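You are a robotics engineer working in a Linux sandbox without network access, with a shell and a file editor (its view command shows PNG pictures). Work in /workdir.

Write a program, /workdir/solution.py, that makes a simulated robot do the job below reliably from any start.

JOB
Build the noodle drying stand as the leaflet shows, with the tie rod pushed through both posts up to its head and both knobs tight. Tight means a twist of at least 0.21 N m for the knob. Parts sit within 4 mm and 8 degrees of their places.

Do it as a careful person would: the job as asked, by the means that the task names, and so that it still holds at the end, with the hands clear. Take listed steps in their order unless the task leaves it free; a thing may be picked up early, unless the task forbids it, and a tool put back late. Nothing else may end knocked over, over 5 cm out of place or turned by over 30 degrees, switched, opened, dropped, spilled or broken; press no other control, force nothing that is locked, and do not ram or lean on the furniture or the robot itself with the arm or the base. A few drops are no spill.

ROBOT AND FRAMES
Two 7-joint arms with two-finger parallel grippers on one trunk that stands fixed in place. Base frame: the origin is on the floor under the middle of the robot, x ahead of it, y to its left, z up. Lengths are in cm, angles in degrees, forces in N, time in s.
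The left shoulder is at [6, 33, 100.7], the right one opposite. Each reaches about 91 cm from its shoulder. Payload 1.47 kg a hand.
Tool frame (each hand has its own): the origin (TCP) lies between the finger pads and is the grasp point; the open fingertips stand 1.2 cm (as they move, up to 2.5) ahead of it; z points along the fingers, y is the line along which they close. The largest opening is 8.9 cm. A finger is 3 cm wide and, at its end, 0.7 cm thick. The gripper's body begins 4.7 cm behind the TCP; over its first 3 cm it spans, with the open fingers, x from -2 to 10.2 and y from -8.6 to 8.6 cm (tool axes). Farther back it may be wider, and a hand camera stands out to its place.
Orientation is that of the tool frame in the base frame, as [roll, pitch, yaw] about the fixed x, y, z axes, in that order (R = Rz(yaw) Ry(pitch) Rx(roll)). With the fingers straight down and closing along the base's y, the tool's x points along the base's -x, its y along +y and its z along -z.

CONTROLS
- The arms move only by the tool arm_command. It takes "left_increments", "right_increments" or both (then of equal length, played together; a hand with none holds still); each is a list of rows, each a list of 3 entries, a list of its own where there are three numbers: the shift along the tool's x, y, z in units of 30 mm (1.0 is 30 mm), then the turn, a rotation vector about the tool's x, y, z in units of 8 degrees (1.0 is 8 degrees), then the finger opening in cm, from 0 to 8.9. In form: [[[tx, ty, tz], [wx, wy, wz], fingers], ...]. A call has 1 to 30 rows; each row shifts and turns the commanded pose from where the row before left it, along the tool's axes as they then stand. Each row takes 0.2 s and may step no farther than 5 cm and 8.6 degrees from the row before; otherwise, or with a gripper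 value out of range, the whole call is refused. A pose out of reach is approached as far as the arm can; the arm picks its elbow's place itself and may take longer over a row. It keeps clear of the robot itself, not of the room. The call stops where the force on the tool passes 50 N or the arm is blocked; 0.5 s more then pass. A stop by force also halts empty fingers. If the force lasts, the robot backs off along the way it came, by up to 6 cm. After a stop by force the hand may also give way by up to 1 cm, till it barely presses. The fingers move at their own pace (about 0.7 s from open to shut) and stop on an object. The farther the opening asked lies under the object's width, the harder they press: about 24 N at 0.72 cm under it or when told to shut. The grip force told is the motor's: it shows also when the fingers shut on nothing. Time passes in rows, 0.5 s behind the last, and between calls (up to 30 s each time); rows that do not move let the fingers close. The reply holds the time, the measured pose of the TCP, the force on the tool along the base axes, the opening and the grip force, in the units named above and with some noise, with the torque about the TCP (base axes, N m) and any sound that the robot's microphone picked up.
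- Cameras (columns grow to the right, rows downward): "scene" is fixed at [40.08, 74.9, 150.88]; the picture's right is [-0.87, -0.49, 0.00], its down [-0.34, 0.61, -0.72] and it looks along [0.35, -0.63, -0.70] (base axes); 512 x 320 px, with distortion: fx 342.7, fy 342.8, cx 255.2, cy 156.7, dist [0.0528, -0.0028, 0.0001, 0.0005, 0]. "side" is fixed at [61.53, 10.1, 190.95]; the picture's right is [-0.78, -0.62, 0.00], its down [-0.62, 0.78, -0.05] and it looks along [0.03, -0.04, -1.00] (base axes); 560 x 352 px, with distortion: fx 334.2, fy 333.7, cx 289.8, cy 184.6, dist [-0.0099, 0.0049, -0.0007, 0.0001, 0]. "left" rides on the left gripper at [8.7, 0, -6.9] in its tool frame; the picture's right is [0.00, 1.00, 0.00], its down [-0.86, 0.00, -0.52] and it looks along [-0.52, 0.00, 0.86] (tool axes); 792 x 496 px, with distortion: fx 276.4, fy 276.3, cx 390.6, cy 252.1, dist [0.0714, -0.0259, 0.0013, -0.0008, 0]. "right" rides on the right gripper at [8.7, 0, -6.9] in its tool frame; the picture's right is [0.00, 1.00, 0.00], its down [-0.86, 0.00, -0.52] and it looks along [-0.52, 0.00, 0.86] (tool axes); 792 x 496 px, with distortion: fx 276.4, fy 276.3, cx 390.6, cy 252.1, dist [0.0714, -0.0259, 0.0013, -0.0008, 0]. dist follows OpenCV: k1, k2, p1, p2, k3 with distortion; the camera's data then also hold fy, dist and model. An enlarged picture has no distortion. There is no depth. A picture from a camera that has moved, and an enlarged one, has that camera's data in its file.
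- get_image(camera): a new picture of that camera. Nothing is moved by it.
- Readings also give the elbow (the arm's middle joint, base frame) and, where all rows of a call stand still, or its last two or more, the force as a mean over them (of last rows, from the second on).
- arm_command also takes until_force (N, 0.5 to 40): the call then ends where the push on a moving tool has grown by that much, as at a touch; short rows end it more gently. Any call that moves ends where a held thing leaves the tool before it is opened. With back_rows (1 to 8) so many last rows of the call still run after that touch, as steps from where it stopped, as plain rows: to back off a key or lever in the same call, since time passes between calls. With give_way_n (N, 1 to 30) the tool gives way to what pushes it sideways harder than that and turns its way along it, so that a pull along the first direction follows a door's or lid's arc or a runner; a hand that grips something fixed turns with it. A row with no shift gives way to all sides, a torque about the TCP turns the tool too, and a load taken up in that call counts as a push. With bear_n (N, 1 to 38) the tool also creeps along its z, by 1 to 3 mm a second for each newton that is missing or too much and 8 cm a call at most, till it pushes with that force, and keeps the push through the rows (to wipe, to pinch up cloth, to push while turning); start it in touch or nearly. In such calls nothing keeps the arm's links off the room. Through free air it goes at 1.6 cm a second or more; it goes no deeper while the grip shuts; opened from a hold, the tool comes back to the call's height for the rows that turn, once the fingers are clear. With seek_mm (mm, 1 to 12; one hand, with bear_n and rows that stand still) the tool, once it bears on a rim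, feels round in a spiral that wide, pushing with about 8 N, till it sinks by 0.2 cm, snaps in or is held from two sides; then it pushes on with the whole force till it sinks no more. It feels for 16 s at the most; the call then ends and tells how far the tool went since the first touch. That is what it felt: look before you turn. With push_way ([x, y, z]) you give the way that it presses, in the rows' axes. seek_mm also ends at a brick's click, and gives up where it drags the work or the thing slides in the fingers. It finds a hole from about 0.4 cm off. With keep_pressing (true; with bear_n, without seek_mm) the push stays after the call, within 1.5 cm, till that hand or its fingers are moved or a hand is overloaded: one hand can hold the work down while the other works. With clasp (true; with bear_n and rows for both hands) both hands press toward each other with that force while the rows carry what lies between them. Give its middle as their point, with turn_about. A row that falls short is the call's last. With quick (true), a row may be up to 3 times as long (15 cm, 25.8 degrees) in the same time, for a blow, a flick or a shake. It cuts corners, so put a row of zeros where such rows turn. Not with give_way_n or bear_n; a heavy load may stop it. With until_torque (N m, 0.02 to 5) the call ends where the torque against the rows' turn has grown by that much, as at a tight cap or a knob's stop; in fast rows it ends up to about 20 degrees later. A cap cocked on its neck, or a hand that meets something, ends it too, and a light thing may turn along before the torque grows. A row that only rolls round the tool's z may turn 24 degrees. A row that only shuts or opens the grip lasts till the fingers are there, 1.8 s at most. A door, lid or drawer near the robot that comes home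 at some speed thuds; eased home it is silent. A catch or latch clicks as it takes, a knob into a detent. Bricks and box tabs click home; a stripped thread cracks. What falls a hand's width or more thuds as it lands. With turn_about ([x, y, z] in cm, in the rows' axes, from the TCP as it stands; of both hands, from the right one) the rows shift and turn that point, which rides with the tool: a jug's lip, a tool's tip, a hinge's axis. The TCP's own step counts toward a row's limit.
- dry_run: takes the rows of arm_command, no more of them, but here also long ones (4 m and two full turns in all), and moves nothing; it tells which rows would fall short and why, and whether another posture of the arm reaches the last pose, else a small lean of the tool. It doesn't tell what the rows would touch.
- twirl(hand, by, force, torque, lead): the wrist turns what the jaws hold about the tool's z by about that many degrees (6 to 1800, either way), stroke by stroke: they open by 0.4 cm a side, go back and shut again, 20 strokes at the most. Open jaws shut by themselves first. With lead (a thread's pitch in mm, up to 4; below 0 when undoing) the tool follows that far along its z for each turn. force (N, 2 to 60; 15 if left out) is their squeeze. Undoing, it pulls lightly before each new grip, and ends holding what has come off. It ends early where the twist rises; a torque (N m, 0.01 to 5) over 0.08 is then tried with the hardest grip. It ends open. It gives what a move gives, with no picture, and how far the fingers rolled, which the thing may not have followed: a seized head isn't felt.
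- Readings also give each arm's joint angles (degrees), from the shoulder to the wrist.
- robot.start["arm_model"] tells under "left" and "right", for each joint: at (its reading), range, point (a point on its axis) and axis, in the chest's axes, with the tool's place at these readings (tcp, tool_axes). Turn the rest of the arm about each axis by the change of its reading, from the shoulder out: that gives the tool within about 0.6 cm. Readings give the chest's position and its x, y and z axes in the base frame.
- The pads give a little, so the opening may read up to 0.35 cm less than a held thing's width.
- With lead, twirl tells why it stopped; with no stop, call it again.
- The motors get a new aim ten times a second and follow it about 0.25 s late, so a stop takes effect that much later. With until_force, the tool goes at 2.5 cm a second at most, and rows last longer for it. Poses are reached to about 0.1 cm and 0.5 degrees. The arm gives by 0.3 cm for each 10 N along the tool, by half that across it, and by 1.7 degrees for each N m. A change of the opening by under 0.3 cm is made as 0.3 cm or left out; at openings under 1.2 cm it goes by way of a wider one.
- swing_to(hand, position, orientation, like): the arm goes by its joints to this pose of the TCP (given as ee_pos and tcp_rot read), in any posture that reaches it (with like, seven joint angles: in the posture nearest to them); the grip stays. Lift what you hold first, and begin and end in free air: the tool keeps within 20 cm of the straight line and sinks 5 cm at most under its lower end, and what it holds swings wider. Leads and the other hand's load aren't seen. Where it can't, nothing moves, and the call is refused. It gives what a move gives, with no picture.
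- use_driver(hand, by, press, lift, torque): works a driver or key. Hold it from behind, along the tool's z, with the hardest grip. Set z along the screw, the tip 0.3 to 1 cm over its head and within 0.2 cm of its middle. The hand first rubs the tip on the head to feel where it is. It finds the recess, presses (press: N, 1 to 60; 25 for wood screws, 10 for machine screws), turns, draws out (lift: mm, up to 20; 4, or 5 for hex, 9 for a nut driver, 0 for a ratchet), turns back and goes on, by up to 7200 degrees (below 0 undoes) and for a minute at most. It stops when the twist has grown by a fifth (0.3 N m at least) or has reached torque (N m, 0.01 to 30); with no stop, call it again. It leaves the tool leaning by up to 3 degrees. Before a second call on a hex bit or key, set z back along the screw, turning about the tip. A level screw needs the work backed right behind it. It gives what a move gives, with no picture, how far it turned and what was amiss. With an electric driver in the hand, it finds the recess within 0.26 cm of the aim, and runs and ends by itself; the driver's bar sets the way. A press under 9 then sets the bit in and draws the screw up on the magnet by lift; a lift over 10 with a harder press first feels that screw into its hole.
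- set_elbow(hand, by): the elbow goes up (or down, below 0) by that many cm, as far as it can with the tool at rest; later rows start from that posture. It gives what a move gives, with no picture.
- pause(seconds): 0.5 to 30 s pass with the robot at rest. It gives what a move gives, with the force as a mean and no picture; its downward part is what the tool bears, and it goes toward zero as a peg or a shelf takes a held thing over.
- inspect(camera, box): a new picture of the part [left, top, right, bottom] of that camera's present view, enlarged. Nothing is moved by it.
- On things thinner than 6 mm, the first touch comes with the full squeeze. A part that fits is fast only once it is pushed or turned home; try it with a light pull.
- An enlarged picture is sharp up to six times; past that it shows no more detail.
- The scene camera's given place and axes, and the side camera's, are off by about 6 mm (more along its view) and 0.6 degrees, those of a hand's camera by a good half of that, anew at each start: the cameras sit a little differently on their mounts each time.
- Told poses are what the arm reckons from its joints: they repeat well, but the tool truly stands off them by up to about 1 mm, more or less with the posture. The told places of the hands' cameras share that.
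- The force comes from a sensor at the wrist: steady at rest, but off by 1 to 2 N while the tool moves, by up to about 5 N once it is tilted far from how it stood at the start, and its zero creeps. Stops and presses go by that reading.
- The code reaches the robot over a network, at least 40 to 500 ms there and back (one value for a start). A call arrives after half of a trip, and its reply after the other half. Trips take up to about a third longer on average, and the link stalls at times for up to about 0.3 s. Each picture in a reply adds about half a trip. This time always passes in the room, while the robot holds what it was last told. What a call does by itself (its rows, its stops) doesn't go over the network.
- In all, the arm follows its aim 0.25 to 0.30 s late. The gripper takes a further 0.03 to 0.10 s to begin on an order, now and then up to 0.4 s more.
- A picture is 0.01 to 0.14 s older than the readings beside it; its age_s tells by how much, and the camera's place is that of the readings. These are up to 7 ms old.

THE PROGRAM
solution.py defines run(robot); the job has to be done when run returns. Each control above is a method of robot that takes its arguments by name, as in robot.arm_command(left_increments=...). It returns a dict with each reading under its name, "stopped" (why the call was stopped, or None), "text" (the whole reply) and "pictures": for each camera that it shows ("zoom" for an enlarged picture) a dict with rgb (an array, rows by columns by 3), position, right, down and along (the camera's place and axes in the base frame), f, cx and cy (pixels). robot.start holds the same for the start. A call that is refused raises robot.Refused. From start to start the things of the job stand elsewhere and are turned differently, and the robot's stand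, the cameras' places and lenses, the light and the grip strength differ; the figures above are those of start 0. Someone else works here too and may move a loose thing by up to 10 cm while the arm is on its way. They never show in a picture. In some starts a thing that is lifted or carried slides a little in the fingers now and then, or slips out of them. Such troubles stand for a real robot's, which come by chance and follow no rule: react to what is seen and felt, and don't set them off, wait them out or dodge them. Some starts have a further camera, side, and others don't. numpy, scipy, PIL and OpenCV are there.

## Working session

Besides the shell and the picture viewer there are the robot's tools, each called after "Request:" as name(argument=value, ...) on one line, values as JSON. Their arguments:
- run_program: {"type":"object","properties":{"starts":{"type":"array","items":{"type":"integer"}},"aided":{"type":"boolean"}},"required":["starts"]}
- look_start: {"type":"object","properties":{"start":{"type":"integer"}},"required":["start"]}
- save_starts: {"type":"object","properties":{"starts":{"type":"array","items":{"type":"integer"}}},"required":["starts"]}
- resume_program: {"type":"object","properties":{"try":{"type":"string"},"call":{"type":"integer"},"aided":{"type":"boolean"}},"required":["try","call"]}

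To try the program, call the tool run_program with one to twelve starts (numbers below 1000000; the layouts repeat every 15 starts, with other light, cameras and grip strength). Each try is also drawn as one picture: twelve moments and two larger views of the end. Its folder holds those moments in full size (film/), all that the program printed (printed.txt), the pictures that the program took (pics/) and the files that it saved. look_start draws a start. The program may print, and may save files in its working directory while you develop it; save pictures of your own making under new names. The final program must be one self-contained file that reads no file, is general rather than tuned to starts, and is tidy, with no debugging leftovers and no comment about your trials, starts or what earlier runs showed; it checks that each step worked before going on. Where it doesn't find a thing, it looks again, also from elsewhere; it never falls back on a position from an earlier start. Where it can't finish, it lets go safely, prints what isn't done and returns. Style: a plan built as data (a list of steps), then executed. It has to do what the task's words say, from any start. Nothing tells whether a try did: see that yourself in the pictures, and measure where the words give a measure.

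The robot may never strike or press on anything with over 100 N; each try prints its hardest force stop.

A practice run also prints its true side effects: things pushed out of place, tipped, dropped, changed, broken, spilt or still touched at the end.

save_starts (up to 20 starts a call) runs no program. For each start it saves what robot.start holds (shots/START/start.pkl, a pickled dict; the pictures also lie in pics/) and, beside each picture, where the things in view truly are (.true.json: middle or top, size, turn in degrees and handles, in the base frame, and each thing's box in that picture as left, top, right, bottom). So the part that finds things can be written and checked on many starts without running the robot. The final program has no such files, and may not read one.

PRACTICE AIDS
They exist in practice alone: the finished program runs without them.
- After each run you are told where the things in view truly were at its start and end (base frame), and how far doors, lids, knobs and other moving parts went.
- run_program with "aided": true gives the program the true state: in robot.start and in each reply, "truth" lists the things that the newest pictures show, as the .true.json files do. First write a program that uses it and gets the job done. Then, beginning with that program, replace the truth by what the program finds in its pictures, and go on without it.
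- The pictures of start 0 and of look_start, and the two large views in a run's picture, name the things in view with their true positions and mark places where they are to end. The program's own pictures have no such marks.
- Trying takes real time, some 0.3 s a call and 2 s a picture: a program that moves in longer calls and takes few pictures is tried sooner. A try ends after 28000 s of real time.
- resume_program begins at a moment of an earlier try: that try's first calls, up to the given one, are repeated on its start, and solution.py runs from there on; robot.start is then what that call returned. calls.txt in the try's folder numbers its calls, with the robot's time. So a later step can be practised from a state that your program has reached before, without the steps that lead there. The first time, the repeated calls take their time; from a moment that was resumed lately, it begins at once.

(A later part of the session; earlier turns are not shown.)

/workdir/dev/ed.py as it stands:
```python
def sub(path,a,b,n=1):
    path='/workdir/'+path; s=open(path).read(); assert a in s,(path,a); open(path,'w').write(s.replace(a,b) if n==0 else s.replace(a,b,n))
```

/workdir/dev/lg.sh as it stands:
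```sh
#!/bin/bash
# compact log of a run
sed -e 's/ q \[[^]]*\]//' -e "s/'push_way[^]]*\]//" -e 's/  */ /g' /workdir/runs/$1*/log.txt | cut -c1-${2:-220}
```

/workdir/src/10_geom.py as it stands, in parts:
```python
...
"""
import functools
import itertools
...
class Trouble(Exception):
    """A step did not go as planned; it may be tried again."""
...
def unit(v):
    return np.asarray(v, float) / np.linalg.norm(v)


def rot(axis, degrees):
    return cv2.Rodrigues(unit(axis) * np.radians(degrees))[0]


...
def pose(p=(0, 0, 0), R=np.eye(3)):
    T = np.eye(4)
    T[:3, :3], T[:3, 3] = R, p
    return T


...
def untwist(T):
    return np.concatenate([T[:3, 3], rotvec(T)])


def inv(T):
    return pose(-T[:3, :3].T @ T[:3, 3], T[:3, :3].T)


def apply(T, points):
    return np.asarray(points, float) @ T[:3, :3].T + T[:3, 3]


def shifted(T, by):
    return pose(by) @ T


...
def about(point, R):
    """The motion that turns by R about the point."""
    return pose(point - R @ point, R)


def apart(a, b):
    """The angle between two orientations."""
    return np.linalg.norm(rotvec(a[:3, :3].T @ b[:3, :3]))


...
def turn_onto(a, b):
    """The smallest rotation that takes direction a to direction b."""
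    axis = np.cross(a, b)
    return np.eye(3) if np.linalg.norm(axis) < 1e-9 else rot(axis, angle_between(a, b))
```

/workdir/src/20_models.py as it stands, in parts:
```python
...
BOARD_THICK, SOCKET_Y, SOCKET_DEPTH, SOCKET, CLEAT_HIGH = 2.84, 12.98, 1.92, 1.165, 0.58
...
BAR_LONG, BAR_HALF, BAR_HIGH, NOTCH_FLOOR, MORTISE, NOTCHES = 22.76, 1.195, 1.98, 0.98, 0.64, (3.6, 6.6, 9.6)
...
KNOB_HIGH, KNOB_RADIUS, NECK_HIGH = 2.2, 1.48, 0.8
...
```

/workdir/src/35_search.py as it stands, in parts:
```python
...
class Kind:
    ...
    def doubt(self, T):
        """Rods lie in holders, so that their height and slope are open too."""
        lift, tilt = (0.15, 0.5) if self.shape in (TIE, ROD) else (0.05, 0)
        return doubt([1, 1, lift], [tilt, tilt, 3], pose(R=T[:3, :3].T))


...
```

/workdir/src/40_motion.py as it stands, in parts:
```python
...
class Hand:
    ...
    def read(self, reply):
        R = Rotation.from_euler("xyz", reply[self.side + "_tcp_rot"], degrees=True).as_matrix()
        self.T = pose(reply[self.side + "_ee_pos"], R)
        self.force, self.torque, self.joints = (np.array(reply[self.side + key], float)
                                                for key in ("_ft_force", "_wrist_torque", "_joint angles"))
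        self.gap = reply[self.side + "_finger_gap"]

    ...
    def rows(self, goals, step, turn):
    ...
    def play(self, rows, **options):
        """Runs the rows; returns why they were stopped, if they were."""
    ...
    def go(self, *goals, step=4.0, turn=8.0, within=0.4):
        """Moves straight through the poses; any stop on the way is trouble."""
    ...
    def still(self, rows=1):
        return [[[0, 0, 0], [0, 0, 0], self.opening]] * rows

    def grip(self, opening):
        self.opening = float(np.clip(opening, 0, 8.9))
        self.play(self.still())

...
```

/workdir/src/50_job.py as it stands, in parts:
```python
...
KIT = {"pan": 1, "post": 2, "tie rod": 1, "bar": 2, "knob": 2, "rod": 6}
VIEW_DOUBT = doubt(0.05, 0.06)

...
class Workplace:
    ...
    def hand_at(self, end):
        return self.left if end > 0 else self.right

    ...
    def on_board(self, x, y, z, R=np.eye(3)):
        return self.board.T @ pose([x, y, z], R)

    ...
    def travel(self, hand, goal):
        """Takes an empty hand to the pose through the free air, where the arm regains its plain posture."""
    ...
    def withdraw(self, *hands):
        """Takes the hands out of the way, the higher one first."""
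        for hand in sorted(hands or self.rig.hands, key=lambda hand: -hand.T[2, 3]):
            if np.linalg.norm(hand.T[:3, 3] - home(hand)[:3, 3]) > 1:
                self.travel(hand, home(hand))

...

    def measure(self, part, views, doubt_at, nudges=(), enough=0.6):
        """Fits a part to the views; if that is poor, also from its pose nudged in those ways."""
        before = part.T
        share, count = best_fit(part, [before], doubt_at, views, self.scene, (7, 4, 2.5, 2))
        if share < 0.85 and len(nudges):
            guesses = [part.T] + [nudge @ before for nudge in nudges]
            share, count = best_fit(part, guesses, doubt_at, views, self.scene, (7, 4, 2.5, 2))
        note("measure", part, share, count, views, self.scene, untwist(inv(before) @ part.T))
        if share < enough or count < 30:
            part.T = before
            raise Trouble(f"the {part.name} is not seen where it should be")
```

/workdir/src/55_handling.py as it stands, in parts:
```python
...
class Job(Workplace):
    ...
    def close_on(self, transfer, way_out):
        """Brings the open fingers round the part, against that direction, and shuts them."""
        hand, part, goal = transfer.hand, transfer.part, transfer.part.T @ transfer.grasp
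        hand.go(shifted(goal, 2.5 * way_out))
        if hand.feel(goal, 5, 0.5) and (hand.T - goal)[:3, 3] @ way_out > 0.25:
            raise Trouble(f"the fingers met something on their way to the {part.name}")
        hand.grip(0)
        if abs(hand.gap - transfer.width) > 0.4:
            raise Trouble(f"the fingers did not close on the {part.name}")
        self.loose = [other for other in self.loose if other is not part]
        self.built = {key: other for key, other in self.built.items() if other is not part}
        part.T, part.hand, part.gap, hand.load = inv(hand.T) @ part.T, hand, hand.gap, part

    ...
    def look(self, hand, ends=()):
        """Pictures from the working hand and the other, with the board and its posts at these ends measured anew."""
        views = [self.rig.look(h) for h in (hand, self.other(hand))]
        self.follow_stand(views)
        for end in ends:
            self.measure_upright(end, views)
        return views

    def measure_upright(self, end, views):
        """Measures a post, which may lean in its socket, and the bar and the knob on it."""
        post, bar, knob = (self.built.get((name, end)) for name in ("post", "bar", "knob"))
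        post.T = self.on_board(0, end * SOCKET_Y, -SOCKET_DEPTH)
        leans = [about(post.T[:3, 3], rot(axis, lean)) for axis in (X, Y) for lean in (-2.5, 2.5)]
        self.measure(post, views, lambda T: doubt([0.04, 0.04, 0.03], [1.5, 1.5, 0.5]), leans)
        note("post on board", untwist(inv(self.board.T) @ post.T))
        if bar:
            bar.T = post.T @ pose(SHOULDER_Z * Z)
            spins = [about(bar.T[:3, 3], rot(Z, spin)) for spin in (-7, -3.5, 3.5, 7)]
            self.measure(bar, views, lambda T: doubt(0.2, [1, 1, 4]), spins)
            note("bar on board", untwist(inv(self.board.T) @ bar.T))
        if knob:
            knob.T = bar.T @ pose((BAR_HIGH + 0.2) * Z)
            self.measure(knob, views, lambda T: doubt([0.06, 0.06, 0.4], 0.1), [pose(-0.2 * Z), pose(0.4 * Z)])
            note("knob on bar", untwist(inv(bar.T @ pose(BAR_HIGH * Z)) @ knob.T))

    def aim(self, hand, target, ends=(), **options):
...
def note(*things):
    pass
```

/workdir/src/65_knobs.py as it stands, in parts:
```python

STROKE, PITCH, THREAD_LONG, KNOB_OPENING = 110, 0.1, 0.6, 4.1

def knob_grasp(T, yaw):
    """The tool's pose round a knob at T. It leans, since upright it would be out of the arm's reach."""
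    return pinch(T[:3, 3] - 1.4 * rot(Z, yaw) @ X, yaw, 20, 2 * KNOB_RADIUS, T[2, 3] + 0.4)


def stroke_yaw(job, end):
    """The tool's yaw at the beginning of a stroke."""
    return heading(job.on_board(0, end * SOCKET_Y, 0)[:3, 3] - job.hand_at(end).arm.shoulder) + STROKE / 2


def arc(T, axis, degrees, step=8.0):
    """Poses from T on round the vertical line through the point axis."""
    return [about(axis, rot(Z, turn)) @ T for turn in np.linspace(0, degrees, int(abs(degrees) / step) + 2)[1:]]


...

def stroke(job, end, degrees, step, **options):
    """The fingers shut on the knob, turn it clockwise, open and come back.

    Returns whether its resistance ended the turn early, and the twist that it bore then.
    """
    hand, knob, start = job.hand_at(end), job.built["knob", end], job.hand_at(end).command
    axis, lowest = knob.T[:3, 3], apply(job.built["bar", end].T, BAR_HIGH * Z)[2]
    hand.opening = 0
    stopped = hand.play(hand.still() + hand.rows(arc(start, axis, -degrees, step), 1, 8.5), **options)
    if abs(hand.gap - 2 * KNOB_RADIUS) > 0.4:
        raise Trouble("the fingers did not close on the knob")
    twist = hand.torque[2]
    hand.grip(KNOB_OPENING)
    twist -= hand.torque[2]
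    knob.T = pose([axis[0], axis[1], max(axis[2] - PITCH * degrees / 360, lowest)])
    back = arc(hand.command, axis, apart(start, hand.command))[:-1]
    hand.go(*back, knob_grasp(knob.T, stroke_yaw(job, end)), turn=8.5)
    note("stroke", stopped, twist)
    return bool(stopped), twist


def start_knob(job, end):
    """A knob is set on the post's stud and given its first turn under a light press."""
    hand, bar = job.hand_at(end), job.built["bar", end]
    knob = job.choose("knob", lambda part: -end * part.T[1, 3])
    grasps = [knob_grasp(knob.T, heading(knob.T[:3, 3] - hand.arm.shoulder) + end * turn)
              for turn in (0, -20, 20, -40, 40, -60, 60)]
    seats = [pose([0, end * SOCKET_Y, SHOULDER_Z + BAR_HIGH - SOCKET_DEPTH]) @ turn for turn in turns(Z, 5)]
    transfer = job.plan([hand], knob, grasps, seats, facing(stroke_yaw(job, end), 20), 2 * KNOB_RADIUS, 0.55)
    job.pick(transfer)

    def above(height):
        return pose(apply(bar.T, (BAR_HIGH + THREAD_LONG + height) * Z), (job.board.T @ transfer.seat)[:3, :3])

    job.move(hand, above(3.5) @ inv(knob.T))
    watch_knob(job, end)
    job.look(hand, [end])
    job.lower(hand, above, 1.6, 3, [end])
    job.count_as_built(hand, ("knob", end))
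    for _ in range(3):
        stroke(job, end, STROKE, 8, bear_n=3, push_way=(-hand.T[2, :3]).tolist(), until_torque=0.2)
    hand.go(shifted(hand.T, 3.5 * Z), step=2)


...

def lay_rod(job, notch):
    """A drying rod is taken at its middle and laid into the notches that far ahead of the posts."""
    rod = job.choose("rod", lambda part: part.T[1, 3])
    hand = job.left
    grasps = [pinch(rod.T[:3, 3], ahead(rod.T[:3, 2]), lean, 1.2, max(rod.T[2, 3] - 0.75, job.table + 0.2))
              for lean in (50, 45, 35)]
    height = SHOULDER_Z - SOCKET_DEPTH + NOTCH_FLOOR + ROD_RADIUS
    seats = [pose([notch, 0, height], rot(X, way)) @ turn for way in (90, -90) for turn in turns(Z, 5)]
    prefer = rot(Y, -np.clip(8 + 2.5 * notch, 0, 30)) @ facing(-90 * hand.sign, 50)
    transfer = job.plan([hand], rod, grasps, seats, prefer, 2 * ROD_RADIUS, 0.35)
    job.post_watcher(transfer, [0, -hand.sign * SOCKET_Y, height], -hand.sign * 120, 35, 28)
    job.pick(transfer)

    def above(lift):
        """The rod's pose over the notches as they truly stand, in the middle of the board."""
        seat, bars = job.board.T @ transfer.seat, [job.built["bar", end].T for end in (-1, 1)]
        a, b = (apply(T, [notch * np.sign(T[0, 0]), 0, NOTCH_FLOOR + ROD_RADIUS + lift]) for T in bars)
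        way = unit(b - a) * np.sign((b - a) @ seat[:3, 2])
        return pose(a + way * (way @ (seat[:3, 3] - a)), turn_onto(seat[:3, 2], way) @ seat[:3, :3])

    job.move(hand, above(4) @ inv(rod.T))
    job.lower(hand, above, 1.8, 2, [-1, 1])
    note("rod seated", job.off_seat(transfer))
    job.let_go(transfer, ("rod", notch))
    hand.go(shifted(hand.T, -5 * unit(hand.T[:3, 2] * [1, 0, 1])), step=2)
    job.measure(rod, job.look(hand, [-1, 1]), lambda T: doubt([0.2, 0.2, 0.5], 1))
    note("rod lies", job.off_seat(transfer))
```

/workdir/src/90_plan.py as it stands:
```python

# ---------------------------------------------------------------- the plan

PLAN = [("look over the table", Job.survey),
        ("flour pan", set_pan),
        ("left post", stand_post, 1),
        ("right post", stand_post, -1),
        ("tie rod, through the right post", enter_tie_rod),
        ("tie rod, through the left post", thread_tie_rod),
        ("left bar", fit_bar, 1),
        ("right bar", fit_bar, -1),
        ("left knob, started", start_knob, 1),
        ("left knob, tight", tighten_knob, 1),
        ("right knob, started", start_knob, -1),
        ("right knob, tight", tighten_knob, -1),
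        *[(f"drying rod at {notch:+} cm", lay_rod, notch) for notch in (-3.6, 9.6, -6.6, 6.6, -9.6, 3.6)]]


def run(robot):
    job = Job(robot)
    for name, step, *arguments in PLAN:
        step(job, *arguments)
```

```bash
cd /workdir && python3 - <<'E'
import sys; sys.path.insert(0,'dev')
from ed import sub
s=open('src/65_knobs.py').read()
a=s.index('def stroke(job'); b=s.index('def start_knob')
s=s[:a]+'''def grip_knob(hand):
    hand.grip(0)
    if abs(hand.gap - 2 * KNOB_RADIUS) > 0.4:
        raise Trouble("the fingers did not close on the knob")


def draw_upright(job, end, turn=0.0):
    """The hand that grips a knob draws its post upright and turns it by that angle."""
    hand, knob = job.hand_at(end), job.built["knob", end]
    lean = (job.on_board(0, end * SOCKET_Y, 0) - knob.T)[:3, 3] * [1, 1, 0]
    knob.T = shifted(knob.T, lean)
    hand.go(about(knob.T[:3, 3], rot(Z, turn)) @ shifted(hand.command, lean), step=0.3, turn=1, within=0.12)


def stroke(job, end, **options):
    """The fingers shut on the knob, turn it clockwise, open and come back; tells whether it resisted."""
    hand, knob = job.hand_at(end), job.built["knob", end]
    start, axis, lowest = hand.command, knob.T[:3, 3], apply(job.built["bar", end].T, BAR_HIGH * Z)[2]
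    grip_knob(hand)
    stopped = hand.play(hand.rows(arc(start, axis, -STROKE), 1, 8.5), until_torque=0.2, **options)
    knob.T = pose([axis[0], axis[1], max(axis[2] - PITCH * STROKE / 360, lowest)])
    hand.opening = KNOB_OPENING
    back = arc(hand.command, axis, apart(start, hand.command))[:-1] + [knob_grasp(knob.T, stroke_yaw(job, end))]
    if hand.play(hand.still() + hand.rows(back, 1, 8.5)):
        raise Trouble("the open fingers met something beside the knob")
    return bool(stopped)


def wring(job, end):
    """Turns the knob on in small steps, until it is well tight; returns the greatest twist that it bore."""
    hand, twists = job.hand_at(end), []
    idle = hand.torque[2]
    grip_knob(hand)
    for goal in arc(hand.command, job.built["knob", end].T[:3, 3], -60, 2.5):
        hand.go(goal, turn=1.3)
        twists.append(hand.torque[2])
        if twists[-1] - idle > 1.7 * TIGHT:
            break
    hand.grip(KNOB_OPENING)
    note("twists", np.array(twists) - idle, hand.torque[2] - idle)
    return max(twists) - max(idle, hand.torque[2])


'''+s[b:]
s=s.replace('STROKE, PITCH, THREAD_LONG, KNOB_OPENING = 110, 0.1, 0.6, 4.1','STROKE, PITCH, THREAD_LONG, KNOB_OPENING, TIGHT = 110, 0.1, 0.6, 4.1, 0.21')
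s=s.replace('stroke(job, end, STROKE, 8, bear_n=3, push_way=(-hand.T[2, :3]).tolist(), until_torque=0.2)','stroke(job, end, bear_n=3, push_way=(-hand.T[2, :3]).tolist())')
a=s.index('    hand.grip(0)\n    lean ='); b=s.index('    hand.go(shifted(hand.T, 3.5 * Z), step=2)\n    job.look')
s=s[:a]+'''    grip_knob(hand)
    draw_upright(job, end)
    if not any(stroke(job, end) for _ in range(24)):
        raise Trouble("the knob turns without getting tight")
    if wring(job, end) < 1.2 * TIGHT:
        raise Trouble("the knob cannot be made tight")
'''+s[b:]
s=s.replace('''def lay_rod(job''','''def true_up(job):
    """The tie rod's friction can hold the posts leaning; both hands set them upright and the bars square."""
    def grasp(end):
        return knob_grasp(job.built["knob", end].T, stroke_yaw(job, end) - STROKE / 2)

    for end in ENDS:
        job.hand_at(end).opening = KNOB_OPENING
        job.travel(job.hand_at(end), shifted(grasp(end), 3.5 * Z))
    for tolerance in (0.1, 0.15, 0.2, 0.3):
        job.look(job.left, ENDS)
        errors = [untwist(inv(job.on_board(0, end * SOCKET_Y, 0)) @ job.built["bar", end].T) for end in ENDS]
        if all(np.hypot(*error[:2]) < tolerance and abs(error[5]) < 10 * tolerance for error in errors):
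            return job.withdraw()
        for end in ENDS:
            job.hand_at(end).go(grasp(end), step=1)
            grip_knob(job.hand_at(end))
        for end, error in zip(ENDS, errors):
            draw_upright(job, end, np.clip(-error[5], -3, 3))
        for hand in job.rig.hands:
            hand.grip(KNOB_OPENING)
        for hand in job.rig.hands:
            hand.go(shifted(hand.T, 3.5 * Z), step=2)
    raise Trouble("the posts do not stay upright")


def lay_rod(job''')
s=s.replace('[-1, 1]','ENDS').replace('for end in (-1, 1)','for end in ENDS')
open('src/65_knobs.py','w').write(s)
sub('src/50_job.py','VIEW_DOUBT = ','ENDS = (1, -1)      # of the board: left and right\nVIEW_DOUBT = ')
sub('src/50_job.py','nudges=(), enough=0.6):','nudges=(), good=0.85, enough=0.6):')
sub('src/50_job.py','if share < 0.85 and len','if share < good and len')
s=open('src/55_handling.py').read()
a=s.index('        post.T = self.on_board(0, end * SOCKET_Y, -SOCKET_DEPTH)'); b=s.index('        if knob:')
s=s[:a]+'''        upright = self.on_board(0, end * SOCKET_Y, -SOCKET_DEPTH)
        foot = upright[:3, 3]
        leans = [about(foot, rot(axis, lean)) for axis in (X, Y) for lean in (-2.6, -1.3, 1.3, 2.6)]
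        if bar:
            spins = [about(foot, rot(Z, spin)) for spin in (-3, 3)]
            self.measure(bar, views, lambda T: doubt(0.3, [1, 1, 3]), leans + spins, 0.73)
            post.T = about(foot, turn_onto(Z, bar.T[:3, 3] - foot)) @ upright
            note("bar on board", untwist(inv(self.board.T) @ bar.T))
        else:
            post.T = upright
            self.measure(post, views, lambda T: doubt([0.04, 0.04, 0.03], [1.5, 1.5, 0.5]), leans)
            note("post on board", untwist(inv(self.board.T) @ post.T))
'''+s[b:]
s=s.replace('''            knob.T = bar.T @ pose((BAR_HIGH + 0.2) * Z)
            self.measure(knob, views, lambda T: doubt([0.06, 0.06, 0.4], 0.1), [pose(-0.2 * Z), pose(0.4 * Z)])
''','''            knob.T = bar.T @ pose((BAR_HIGH + 0.2) * Z)
            with contextlib.suppress(Trouble):
                self.measure(knob, views, lambda T: doubt([0.06, 0.06, 0.4], 0.1), [pose(-0.2 * Z), pose(0.4 * Z)])
''')
open('src/55_handling.py','w').write(s)
sub('src/10_geom.py','import functools','import contextlib\nimport functools')
sub('src/10_geom.py','''    return cv2.Rodrigues(unit(axis) * np.radians(degrees))[0]''','''    return cv2.Rodrigues(unit(axis) * np.radians(float(degrees)))[0]''')
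sub('src/90_plan.py','''        *[(f"drying''','''        ("posts upright", true_up),
        *[(f"drying''')
E
./dbuild.sh runs/028_start3/state_09.pkl 99 1
```

```text
(no output)
```

Request:
resume_program(try="028_start3", call=258, aided=true)

```text
start 3: the program ran to its end; ended at 1122 s after 323 calls; force stops 0; side effects: none; picture: runs/029_start3/film.png
truly, at the start (base frame, cm): base board middle [70.7, 0.8, 75.7], turned -88.0 degrees; post middle [70.9, -19.6, 75.1], turned -83.0 degrees; notched bar middle [72.2, -31.3, 75.0], turned -89.0 degrees; post middle [68.3, -26.2, 75.1], turned -85.0 degrees; notched bar middle [74.6, -39.1, 75.0], turned -91.0 degrees; tie rod middle [72.2, -45.6, 75.8], turned -99.0 degrees; drying rod middle [76.0, 44.5, 75.8], turned -107.0 degrees; drying rod middle [74.8, 40.5, 75.8], turned -107.0 degrees; drying rod middle [73.6, 36.5, 75.8], turned -107.0 degrees; drying rod middle [72.4, 32.4, 75.8], turned -107.0 degrees; drying rod middle [71.2, 28.4, 75.8], turned -107.0 degrees; drying rod middle [69.9, 24.3, 75.8], turned -107.0 degrees; flour pan middle [88.0, 3.7, 75.1], turned -87.0 degrees; knob middle [58.6, 10.7, 75.1], turned -98.0 degrees; knob middle [56.5, -1.0, 75.1], turned -82.0 degrees
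truly, at the end (base frame, cm): base board middle [70.7, 0.8, 75.7], turned -88.0 degrees; post middle [70.1, 13.7, 86.1], turned -88.0 degrees; notched bar middle [70.2, 13.8, 94.9], turned -87.0 degrees; post middle [71.2, -12.2, 86.1], turned -88.0 degrees; notched bar middle [71.2, -12.3, 94.9], turned -88.0 degrees; tie rod middle [70.7, 0.2, 84.3], turned 2.0 degrees; drying rod middle [74.3, 0.8, 95.5], turned -178.0 degrees; drying rod middle [61.1, 0.4, 95.5], turned -178.0 degrees; drying rod middle [77.2, 1.1, 95.5], turned -178.0 degrees; drying rod middle [64.0, 0.5, 95.5], turned -178.0 degrees; drying rod middle [80.2, 1.1, 95.5], turned -178.0 degrees; drying rod middle [67.1, 0.6, 95.5], turned -178.0 degrees; flour pan middle [70.6, 0.6, 78.0], turned -88.0 degrees; knob middle [70.1, 13.7, 97.0], turned -46.0 degrees; knob middle [71.2, -12.2, 97.0], turned -48.0 degrees; rod prop middle [72.8, -45.7, 74.9], turned -99.0 degrees
step 9 left knob, tight from call 258
step 10 right knob, started from call 330
step 11 right knob, tight from call 361
step 12 posts upright from call 435
step 13 drying rod at -3.6 cm from call 457
step 14 drying rod at +9.6 cm from call 478
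step 15 drying rod at -6.6 cm from call 497
step 16 drying rod at +6.6 cm from call 519
step 17 drying rod at -9.6 cm from call 539
step 18 drying rod at +3.6 cm from call 561
end at call 581
```

View /workdir/runs/029_start3/film.png

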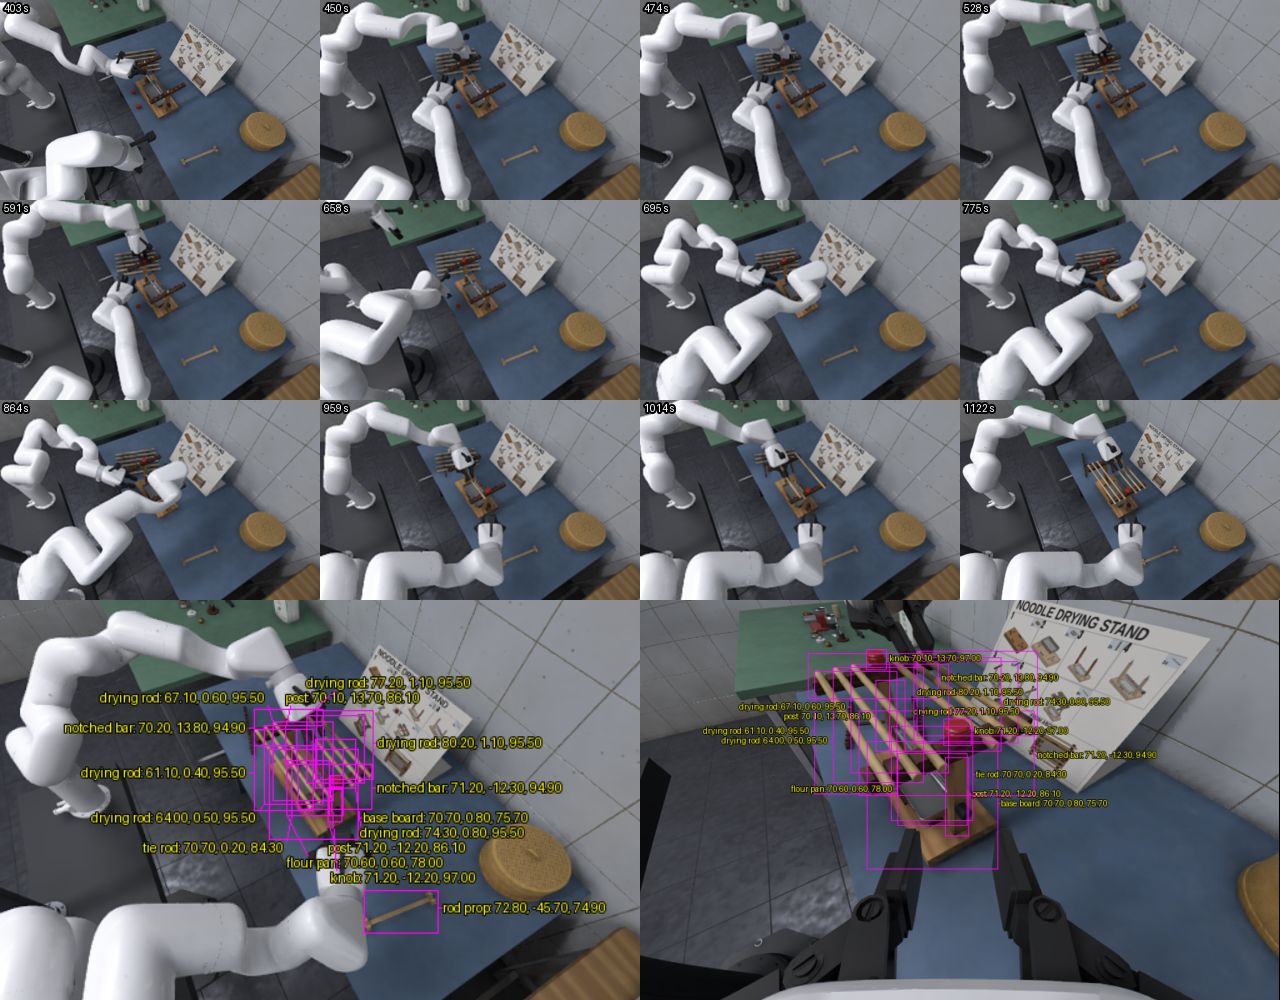

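```bash
cd /workdir && dev/lg.sh 029 170 | grep -v '^ #' | grep -v '^\* board' | grep -v 'measure bar\|measure knob' | head -150
```

```text
===== 9 left knob, tight from call 258
* bar on board [-0.02 12.7 17.02 0.53 -0.07 -1.41]
* knob on bar [ 0.03 0. 0.53 -0. 0. -0. ]
* twists [0.03 0.23 0.28 0.33 0.35 0.39] -0.01
* bar on board [-0.01 13. 17. -0.37 -0.02 -1.89]
* knob on bar [ 0. -0. 0.03 -0. -0. -0. ]
===== 10 right knob, started from call 330
* bar on board [ 0.01 -13.01 17.02 0.15 0.06 -0.13]
* bar on board [ 0.02 -13.02 17.03 0.14 0.05 -0.12]
* aim error [-0.06 0.07 -0.02 1.99 1.17 -0.02]
* bar on board [ 0.01 -13.04 17.03 0.12 0.12 -0.13]
* aim error [-0.01 0.06 0.08 -0.36 -0.25 0. ]
* lowered to 0.03 [-0.02 0.04 0.03 0.15 0.07 0. ]
===== 11 right knob, tight from call 361
* bar on board [ 0.02 -13.09 17.03 0.25 0.14 -2.07]
* knob on bar [-0.02 0.05 0.55 0.01 0. 0. ]
* twists [0.02 0.27 0.23 0.23 0.2 0.12 0.23 0.36] 0.01
* bar on board [ -0. -13.03 17. 0.2 0.04 -2.29]
* knob on bar [ 0. 0.05 0.07 0.01 0.01 -0. ]
===== 12 posts upright from call 435
* bar on board [ 0.03 12.99 17.04 0.46 0.02 -0.34]
* knob on bar [-0. 0. 0.05 -0.01 -0.01 -0. ]
* bar on board [ -0.04 -13.04 17.03 0.13 0.15 -2.34]
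* knob on bar [ 0.03 0.03 0.09 0. -0.01 0. ]
* bar on board [ 0.06 12.97 17.05 0.7 -0.05 0.14]
* knob on bar [-0.01 0.01 0.05 -0.01 -0.02 0. ]
* bar on board [ -0.03 -13.06 17.02 0.03 0.14 -0.33]
* knob on bar [ 0.03 0.03 0.1 0. -0.01 0. ]
===== 13 drying rod at -3.6 cm from call 457
* measure rod 0.99 154 [-0.04 0.05 -0.1 0.07 0.03 -0. ] | est-true [-0.09 0.15 0.15] drying rod yaw -107.0 tilt 90
* measure rod 0.99 340 [ 0.09 -0.04 0.06 0. 0.06 0. ] | est-true [-0.04 0.1 0.06] drying rod yaw -107.0 tilt 90
* bar on board [ 0.06 13.06 17. 0.36 0.01 0.7 ]
* knob on bar [0. 0. 0.2 0. 0. 0. ]
* bar on board [ -0.01 -13.04 17. -0.23 -0.08 -0.11]
* knob on bar [0.04 0.02 0.04 0.03 0.02 0. ]
* measure rod 0.96 238 [0.05 0.02 0. 0.02 0.01 0.01] | est-true [ 0.01 0.1 -0. ] drying rod yaw -178.0 tilt 90
* aim error [ 0.03 0.21 0.02 -0.16 0.01 -0.18]
* lowered to 0.01 [-0.01 0.1 0.03 -0.13 0.01 -0.11]
* rod seated [ 0.05 0.13 0.04 0.02 0.01 -0.11]
* bar on board [ 0.04 13.11 16.97 0.2 -0. 0.8 ]
* knob on bar [ 0. -0. 0.04 -0. 0. 0. ]
* bar on board [ -0. -13.01 16.99 -0.29 -0.14 -0.03]
* knob on bar [0.03 0.02 0.03 0.02 0.02 0. ]
* measure rod 0.92 388 [ 0.05 -0.1 -0.04 0.01 -0.01 0. ] | est-true [ 0.03 0.07 -0.02] drying rod yaw -178.0 tilt 90
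* rod lies [ 0.1 0.03 -0.01 0.04 0. -0.11]
===== 14 drying rod at +9.6 cm from call 478
* measure rod 0.99 153 [-0.08 0.06 -0.12 0.06 -0.07 0. ] | est-true [-0.17 0.16 0.16] drying rod yaw -107.0 tilt 90
* measure rod 0.99 336 [ 0.03 -0.01 -0.03 -0. 0.02 0. ] | est-true [-0.19 0.16 0.13] drying rod yaw -107.0 tilt 90
* bar on board [ 0.07 13.15 16.95 0.06 0.1 1.09]
* knob on bar [-0.02 0.01 0.03 -0. 0. -0. ]
* bar on board [ -0.01 -13.03 16.99 -0.24 -0.11 -0.11]
* knob on bar [0.03 0.01 0.03 0.02 0.01 0. ]
* measure rod 0.91 228 [ 0.09 -0.05 -0. -0.01 -0. -0.04] | est-true [0.03 0.15 0.06] drying rod yaw -178.0 tilt 90
* aim error [ 0.09 0. 0.03 -0.12 0.04 -0. ]
* lowered to -0.04 [ 0.1 0.09 0.01 -0.23 -0.05 0.01]
* rod seated [ 0.18 0.08 0.01 -0.17 -0.29 0.01]
* bar on board [ 0.1 13.14 16.94 0.07 -0.01 0.66]
* knob on bar [-0.03 0.01 0.04 -0. -0. -0. ]
* bar on board [ -0. -13.03 16.99 -0.39 -0.07 -0.08]
* knob on bar [ 0.04 0.01 0.02 0.04 0.01 -0. ]
* measure rod 0.91 344 [-0.13 -0.11 0.05 0.21 0.25 -0. ] | est-true [-0.05 0.09 0.07] drying rod yaw -178.0 tilt 90
* rod lies [ 0.05 -0.03 0.06 0.04 -0.03 0.01]
===== 15 drying rod at -6.6 cm from call 497
* measure rod 0.97 151 [-0.08 0.04 -0.07 0.09 -0.06 0. ] | est-true [-0.15 0.08 0.15] drying rod yaw -107.0 tilt 90
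* measure rod 0.99 333 [-0. 0. -0.07 -0.05 -0.07 -0. ] | est-true [-0.22 0.1 0.16] drying rod yaw -107.0 tilt 90
* bar on board [ 0.07 13.15 16.95 -0.01 0.1 0.96]
* knob on bar [-0.02 0. 0.02 0. -0. 0. ]
* bar on board [ 0.01 -13.02 16.98 -0.2 0. -0.07]
* knob on bar [ 0.03 0.02 0.04 0.02 0.03 -0. ]
* measure rod 0.92 242 [ 0.31 -0.02 0.14 -0.16 -0.24 -0.01] | est-true [ 0.03 0.04 -0.14] drying rod yaw -178.0 tilt 90
* aim error [ 0.35 -0.01 0.22 -0.24 -0.46 0.18]
* bar on board [ 0.07 13.15 16.96 -0.06 0.05 0.83]
* knob on bar [-0.01 0. 0.02 -0. -0. -0. ]
* bar on board [ 0.02 -13.01 16.98 -0.27 0.01 -0.07]
* knob on bar [0.01 0.02 0.04 0.02 0.02 0. ]
* measure rod 0.91 246 [-0.02 0.05 -0.01 -0.02 -0.06 0.06] | est-true [ 0.02 0.08 -0.17] drying rod yaw -178.0 tilt 89
* aim error [ 0.07 -0.01 -0.02 -0.21 0.26 -0.02]
* lowered to -0.14 [ 0.14 -0. -0.03 -0.21 0.06 -0.02]
* rod seated [ 0.22 0.05 -0.03 -0.09 0.03 -0.02]
* bar on board [ 0.1 13.11 16.94 -0.02 0.11 0.96]
* knob on bar [-0.02 0.01 0.01 -0. 0. 0. ]
* bar on board [ 0.06 -13. 16.93 -0.27 -0.09 -0.11]
* knob on bar [0.01 0.02 0.03 0.02 0.02 0. ]
* measure rod 0.85 362 [ 0.15 0.03 -0.01 0.18 -0.43 -0. ] | est-true [ 0.08 0.11 -0.21] drying rod yaw -178.0 tilt 90
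* rod lies [ 0.37 0.08 -0.04 0.09 -0.39 -0.02]
===== 16 drying rod at +6.6 cm from call 519
* measure rod 0.97 150 [-0.16 -0.14 -0.16 -0.29 -0.09 0. ] | est-true [-0.17 0.06 0.21] drying rod yaw -107.0 tilt 90
* measure rod 0.99 334 [ 0.04 -0.02 0.05 0.09 0.25 -0. ] | est-true [-0.13 0.03 0.16] drying rod yaw -107.0 tilt 90
* bar on board [ 0.08 13.18 16.92 -0.06 0.18 1.37]
* knob on bar [-0.01 0. 0.03 -0. 0. 0. ]
* bar on board [ -0.01 -13.03 16.97 -0.37 -0.07 -0.04]
* knob on bar [ 0.03 0.01 0.02 0.05 0. -0. ]
* measure rod 0.84 213 [ 0.31 0.06 0.14 -0.06 -0.32 0.06] | est-true [ 0.09 0.05 -0. ] drying rod yaw -177.0 tilt 90
* aim error [ 0.18 0.04 0.09 -0.18 -0.37 0.16]
* lowered to -0.17 [ 0.17 -0.03 -0.04 0.01 -0.21 -0.28]
* rod seated [ 0.29 -0.05 -0.04 0.11 -0.46 -0.28]
* bar on board [ 0.08 13.18 16.92 -0.04 0.26 1.37]
* knob on bar [-0.02 0. 0.04 -0. -0. -0. ]
* bar on board [ 0.02 -13.03 16.98 -0.38 -0.05 -0.06]
* knob on bar [ 0.02 0.01 0.02 0.03 0.01 -0. ]
* measure rod 0.97 366 [-0.26 0. -0.05 0.06 0.55 -0. ] | est-true [0.02 0.12 0.09] drying rod yaw -178.0 tilt 90
* rod lies [ 0.03 -0.05 -0.09 0.16 0.1 -0.28]
===== 17 drying rod at -9.6 cm from call 539
* measure rod 0.97 150 [-0.05 -0.14 -0.05 -0.1 -0.01 0. ] | est-true [-0.05 0.06 0.08] drying rod yaw -107.0 tilt 90
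* measure rod 0.99 334 [-0. -0. -0.02 0.01 0.05 -0. ] | est-true [-0.07 0.06 0.08] drying rod yaw -107.0 tilt 90
* bar on board [ 0.11 13.17 16.96 -0.25 0.13 0.74]
* knob on bar [-0.03 0.01 0.03 -0. -0. -0. ]
* bar on board [ 0.02 -13.04 16.98 -0.43 0.15 -0.23]
* knob on bar [-0.01 0.02 0.05 0.02 0.03 0. ]
* measure rod 0.90 272 [ 0.3 -0.13 0.07 -0.06 -0.63 -0.12] | est-true [ 0.06 0.12 -0.25] drying rod yaw -178.0 tilt 90
* aim error [ 0.45 -0.28 0.09 0.14 -0.57 0.01]
* bar on board [ 0.06 13.07 17.01 -0.34 0.15 0.78]
* knob on bar [-0.03 0.01 0.01 -0. 0. -0. ]
* bar on board [ 0. -13.05 17.02 -0.32 0.1 -0.15]
* knob on bar [0.01 0.02 0.05 0.02 0.03 0. ]
* measure rod 0.89 267 [0.01 0.03 0.08 0.06 0.11 0.03] | est-true [ 0.09 0.03 -0.18] drying rod yaw -178.0 tilt 89
* aim error [ 0. 0.05 0.1 0.17 0.2 -0.15]
* lowered to -0.22 [ 0.22 0.05 0.05 0.17 0.1 -0.15]
* rod seated [ 0.23 0.08 0.05 0.3 0.1 -0.15]
* bar on board [-0.01 13.07 17.03 -0.35 0.14 1.08]
* knob on bar [-0.02 0.01 0.01 -0. 0. -0. ]
* bar on board [ -0.01 -13.04 17.05 -0.29 -0.01 0. ]
* knob on bar [-0. 0.02 0.04 0.02 0.02 0. ]
* measure rod 0.83 367 [ 0.03 -0.12 -0.01 -0.25 -0.54 -0. ] | est-true [ 0.02 -0.01 -0.27] drying rod yaw -178.0 tilt 90
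* rod lies [ 0.26 -0.03 0.04 0.05 -0.44 -0.15]
===== 18 drying rod at +3.6 cm from call 561
* measure rod 0.99 155 [-0.12 -0.13 -0.15 0.08 -0.09 0. ] | est-true [-0.14 0.14 0.15] drying rod yaw -107.0 tilt 90
* measure rod 0.99 341 [ 0.05 -0.02 0.01 -0.04 -0.04 0. ] | est-true [-0.14 0.11 0.1 ] drying rod yaw -107.0 tilt 90
* bar on board [ 0.03 13.14 16.99 -0.29 0.27 1.56]
* knob on bar [-0.02 0. 0.04 -0. -0. -0. ]
* bar on board [ 0.01 -13.04 17.05 -0.5 -0.05 -0.02]
* knob on bar [ 0.03 0. 0.02 0.04 0. -0. ]
* measure rod 0.95 237 [0.03 0. 0.02 0.05 0.35 0. ] | est-true [0.06 0.16 0.12] drying rod yaw -178.0 tilt 90
* aim error [ 0.04 -0.04 0.13 0.18 0.57 -0.05]
* lowered to 0.11 [-0.12 -0.04 0.02 0.09 -0.06 0.08]
* rod seated [-0.08 -0.03 0.02 0.13 -0.24 0.09]
* bar on board [-0.02 13.16 16.98 -0.18 0.15 1.25]
* knob on bar [-0.02 0.01 0.04 -0. -0. -0. ]
* bar on board [ -0.08 -13.02 17.04 -0.23 -0.02 0.1 ]
* knob on bar [0.04 0.02 0.03 0.01 0.01 0. ]
* measure rod 0.94 369 [-0.01 -0.02 0.06 -0.15 0.39 -0. ] | est-true [0.03 0.08 0.1 ] drying rod yaw -178.0 tilt 90
* rod lies [-0.09 -0.05 0.08 -0.02 0.15 0.09]
```

```bash
cd /workdir && ls runs/029_start3/dbg_5[456]*rod.jpg; cp $(ls runs/029_start3/dbg_5[56]*rod.jpg | sed -n 3p) /tmp/a.jpg
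```

```text
runs/029_start3/dbg_543_rod.jpg
runs/029_start3/dbg_545_rod.jpg
runs/029_start3/dbg_553_rod.jpg
runs/029_start3/dbg_556_rod.jpg
runs/029_start3/dbg_561_rod.jpg
runs/029_start3/dbg_565_rod.jpg
runs/029_start3/dbg_567_rod.jpg
```

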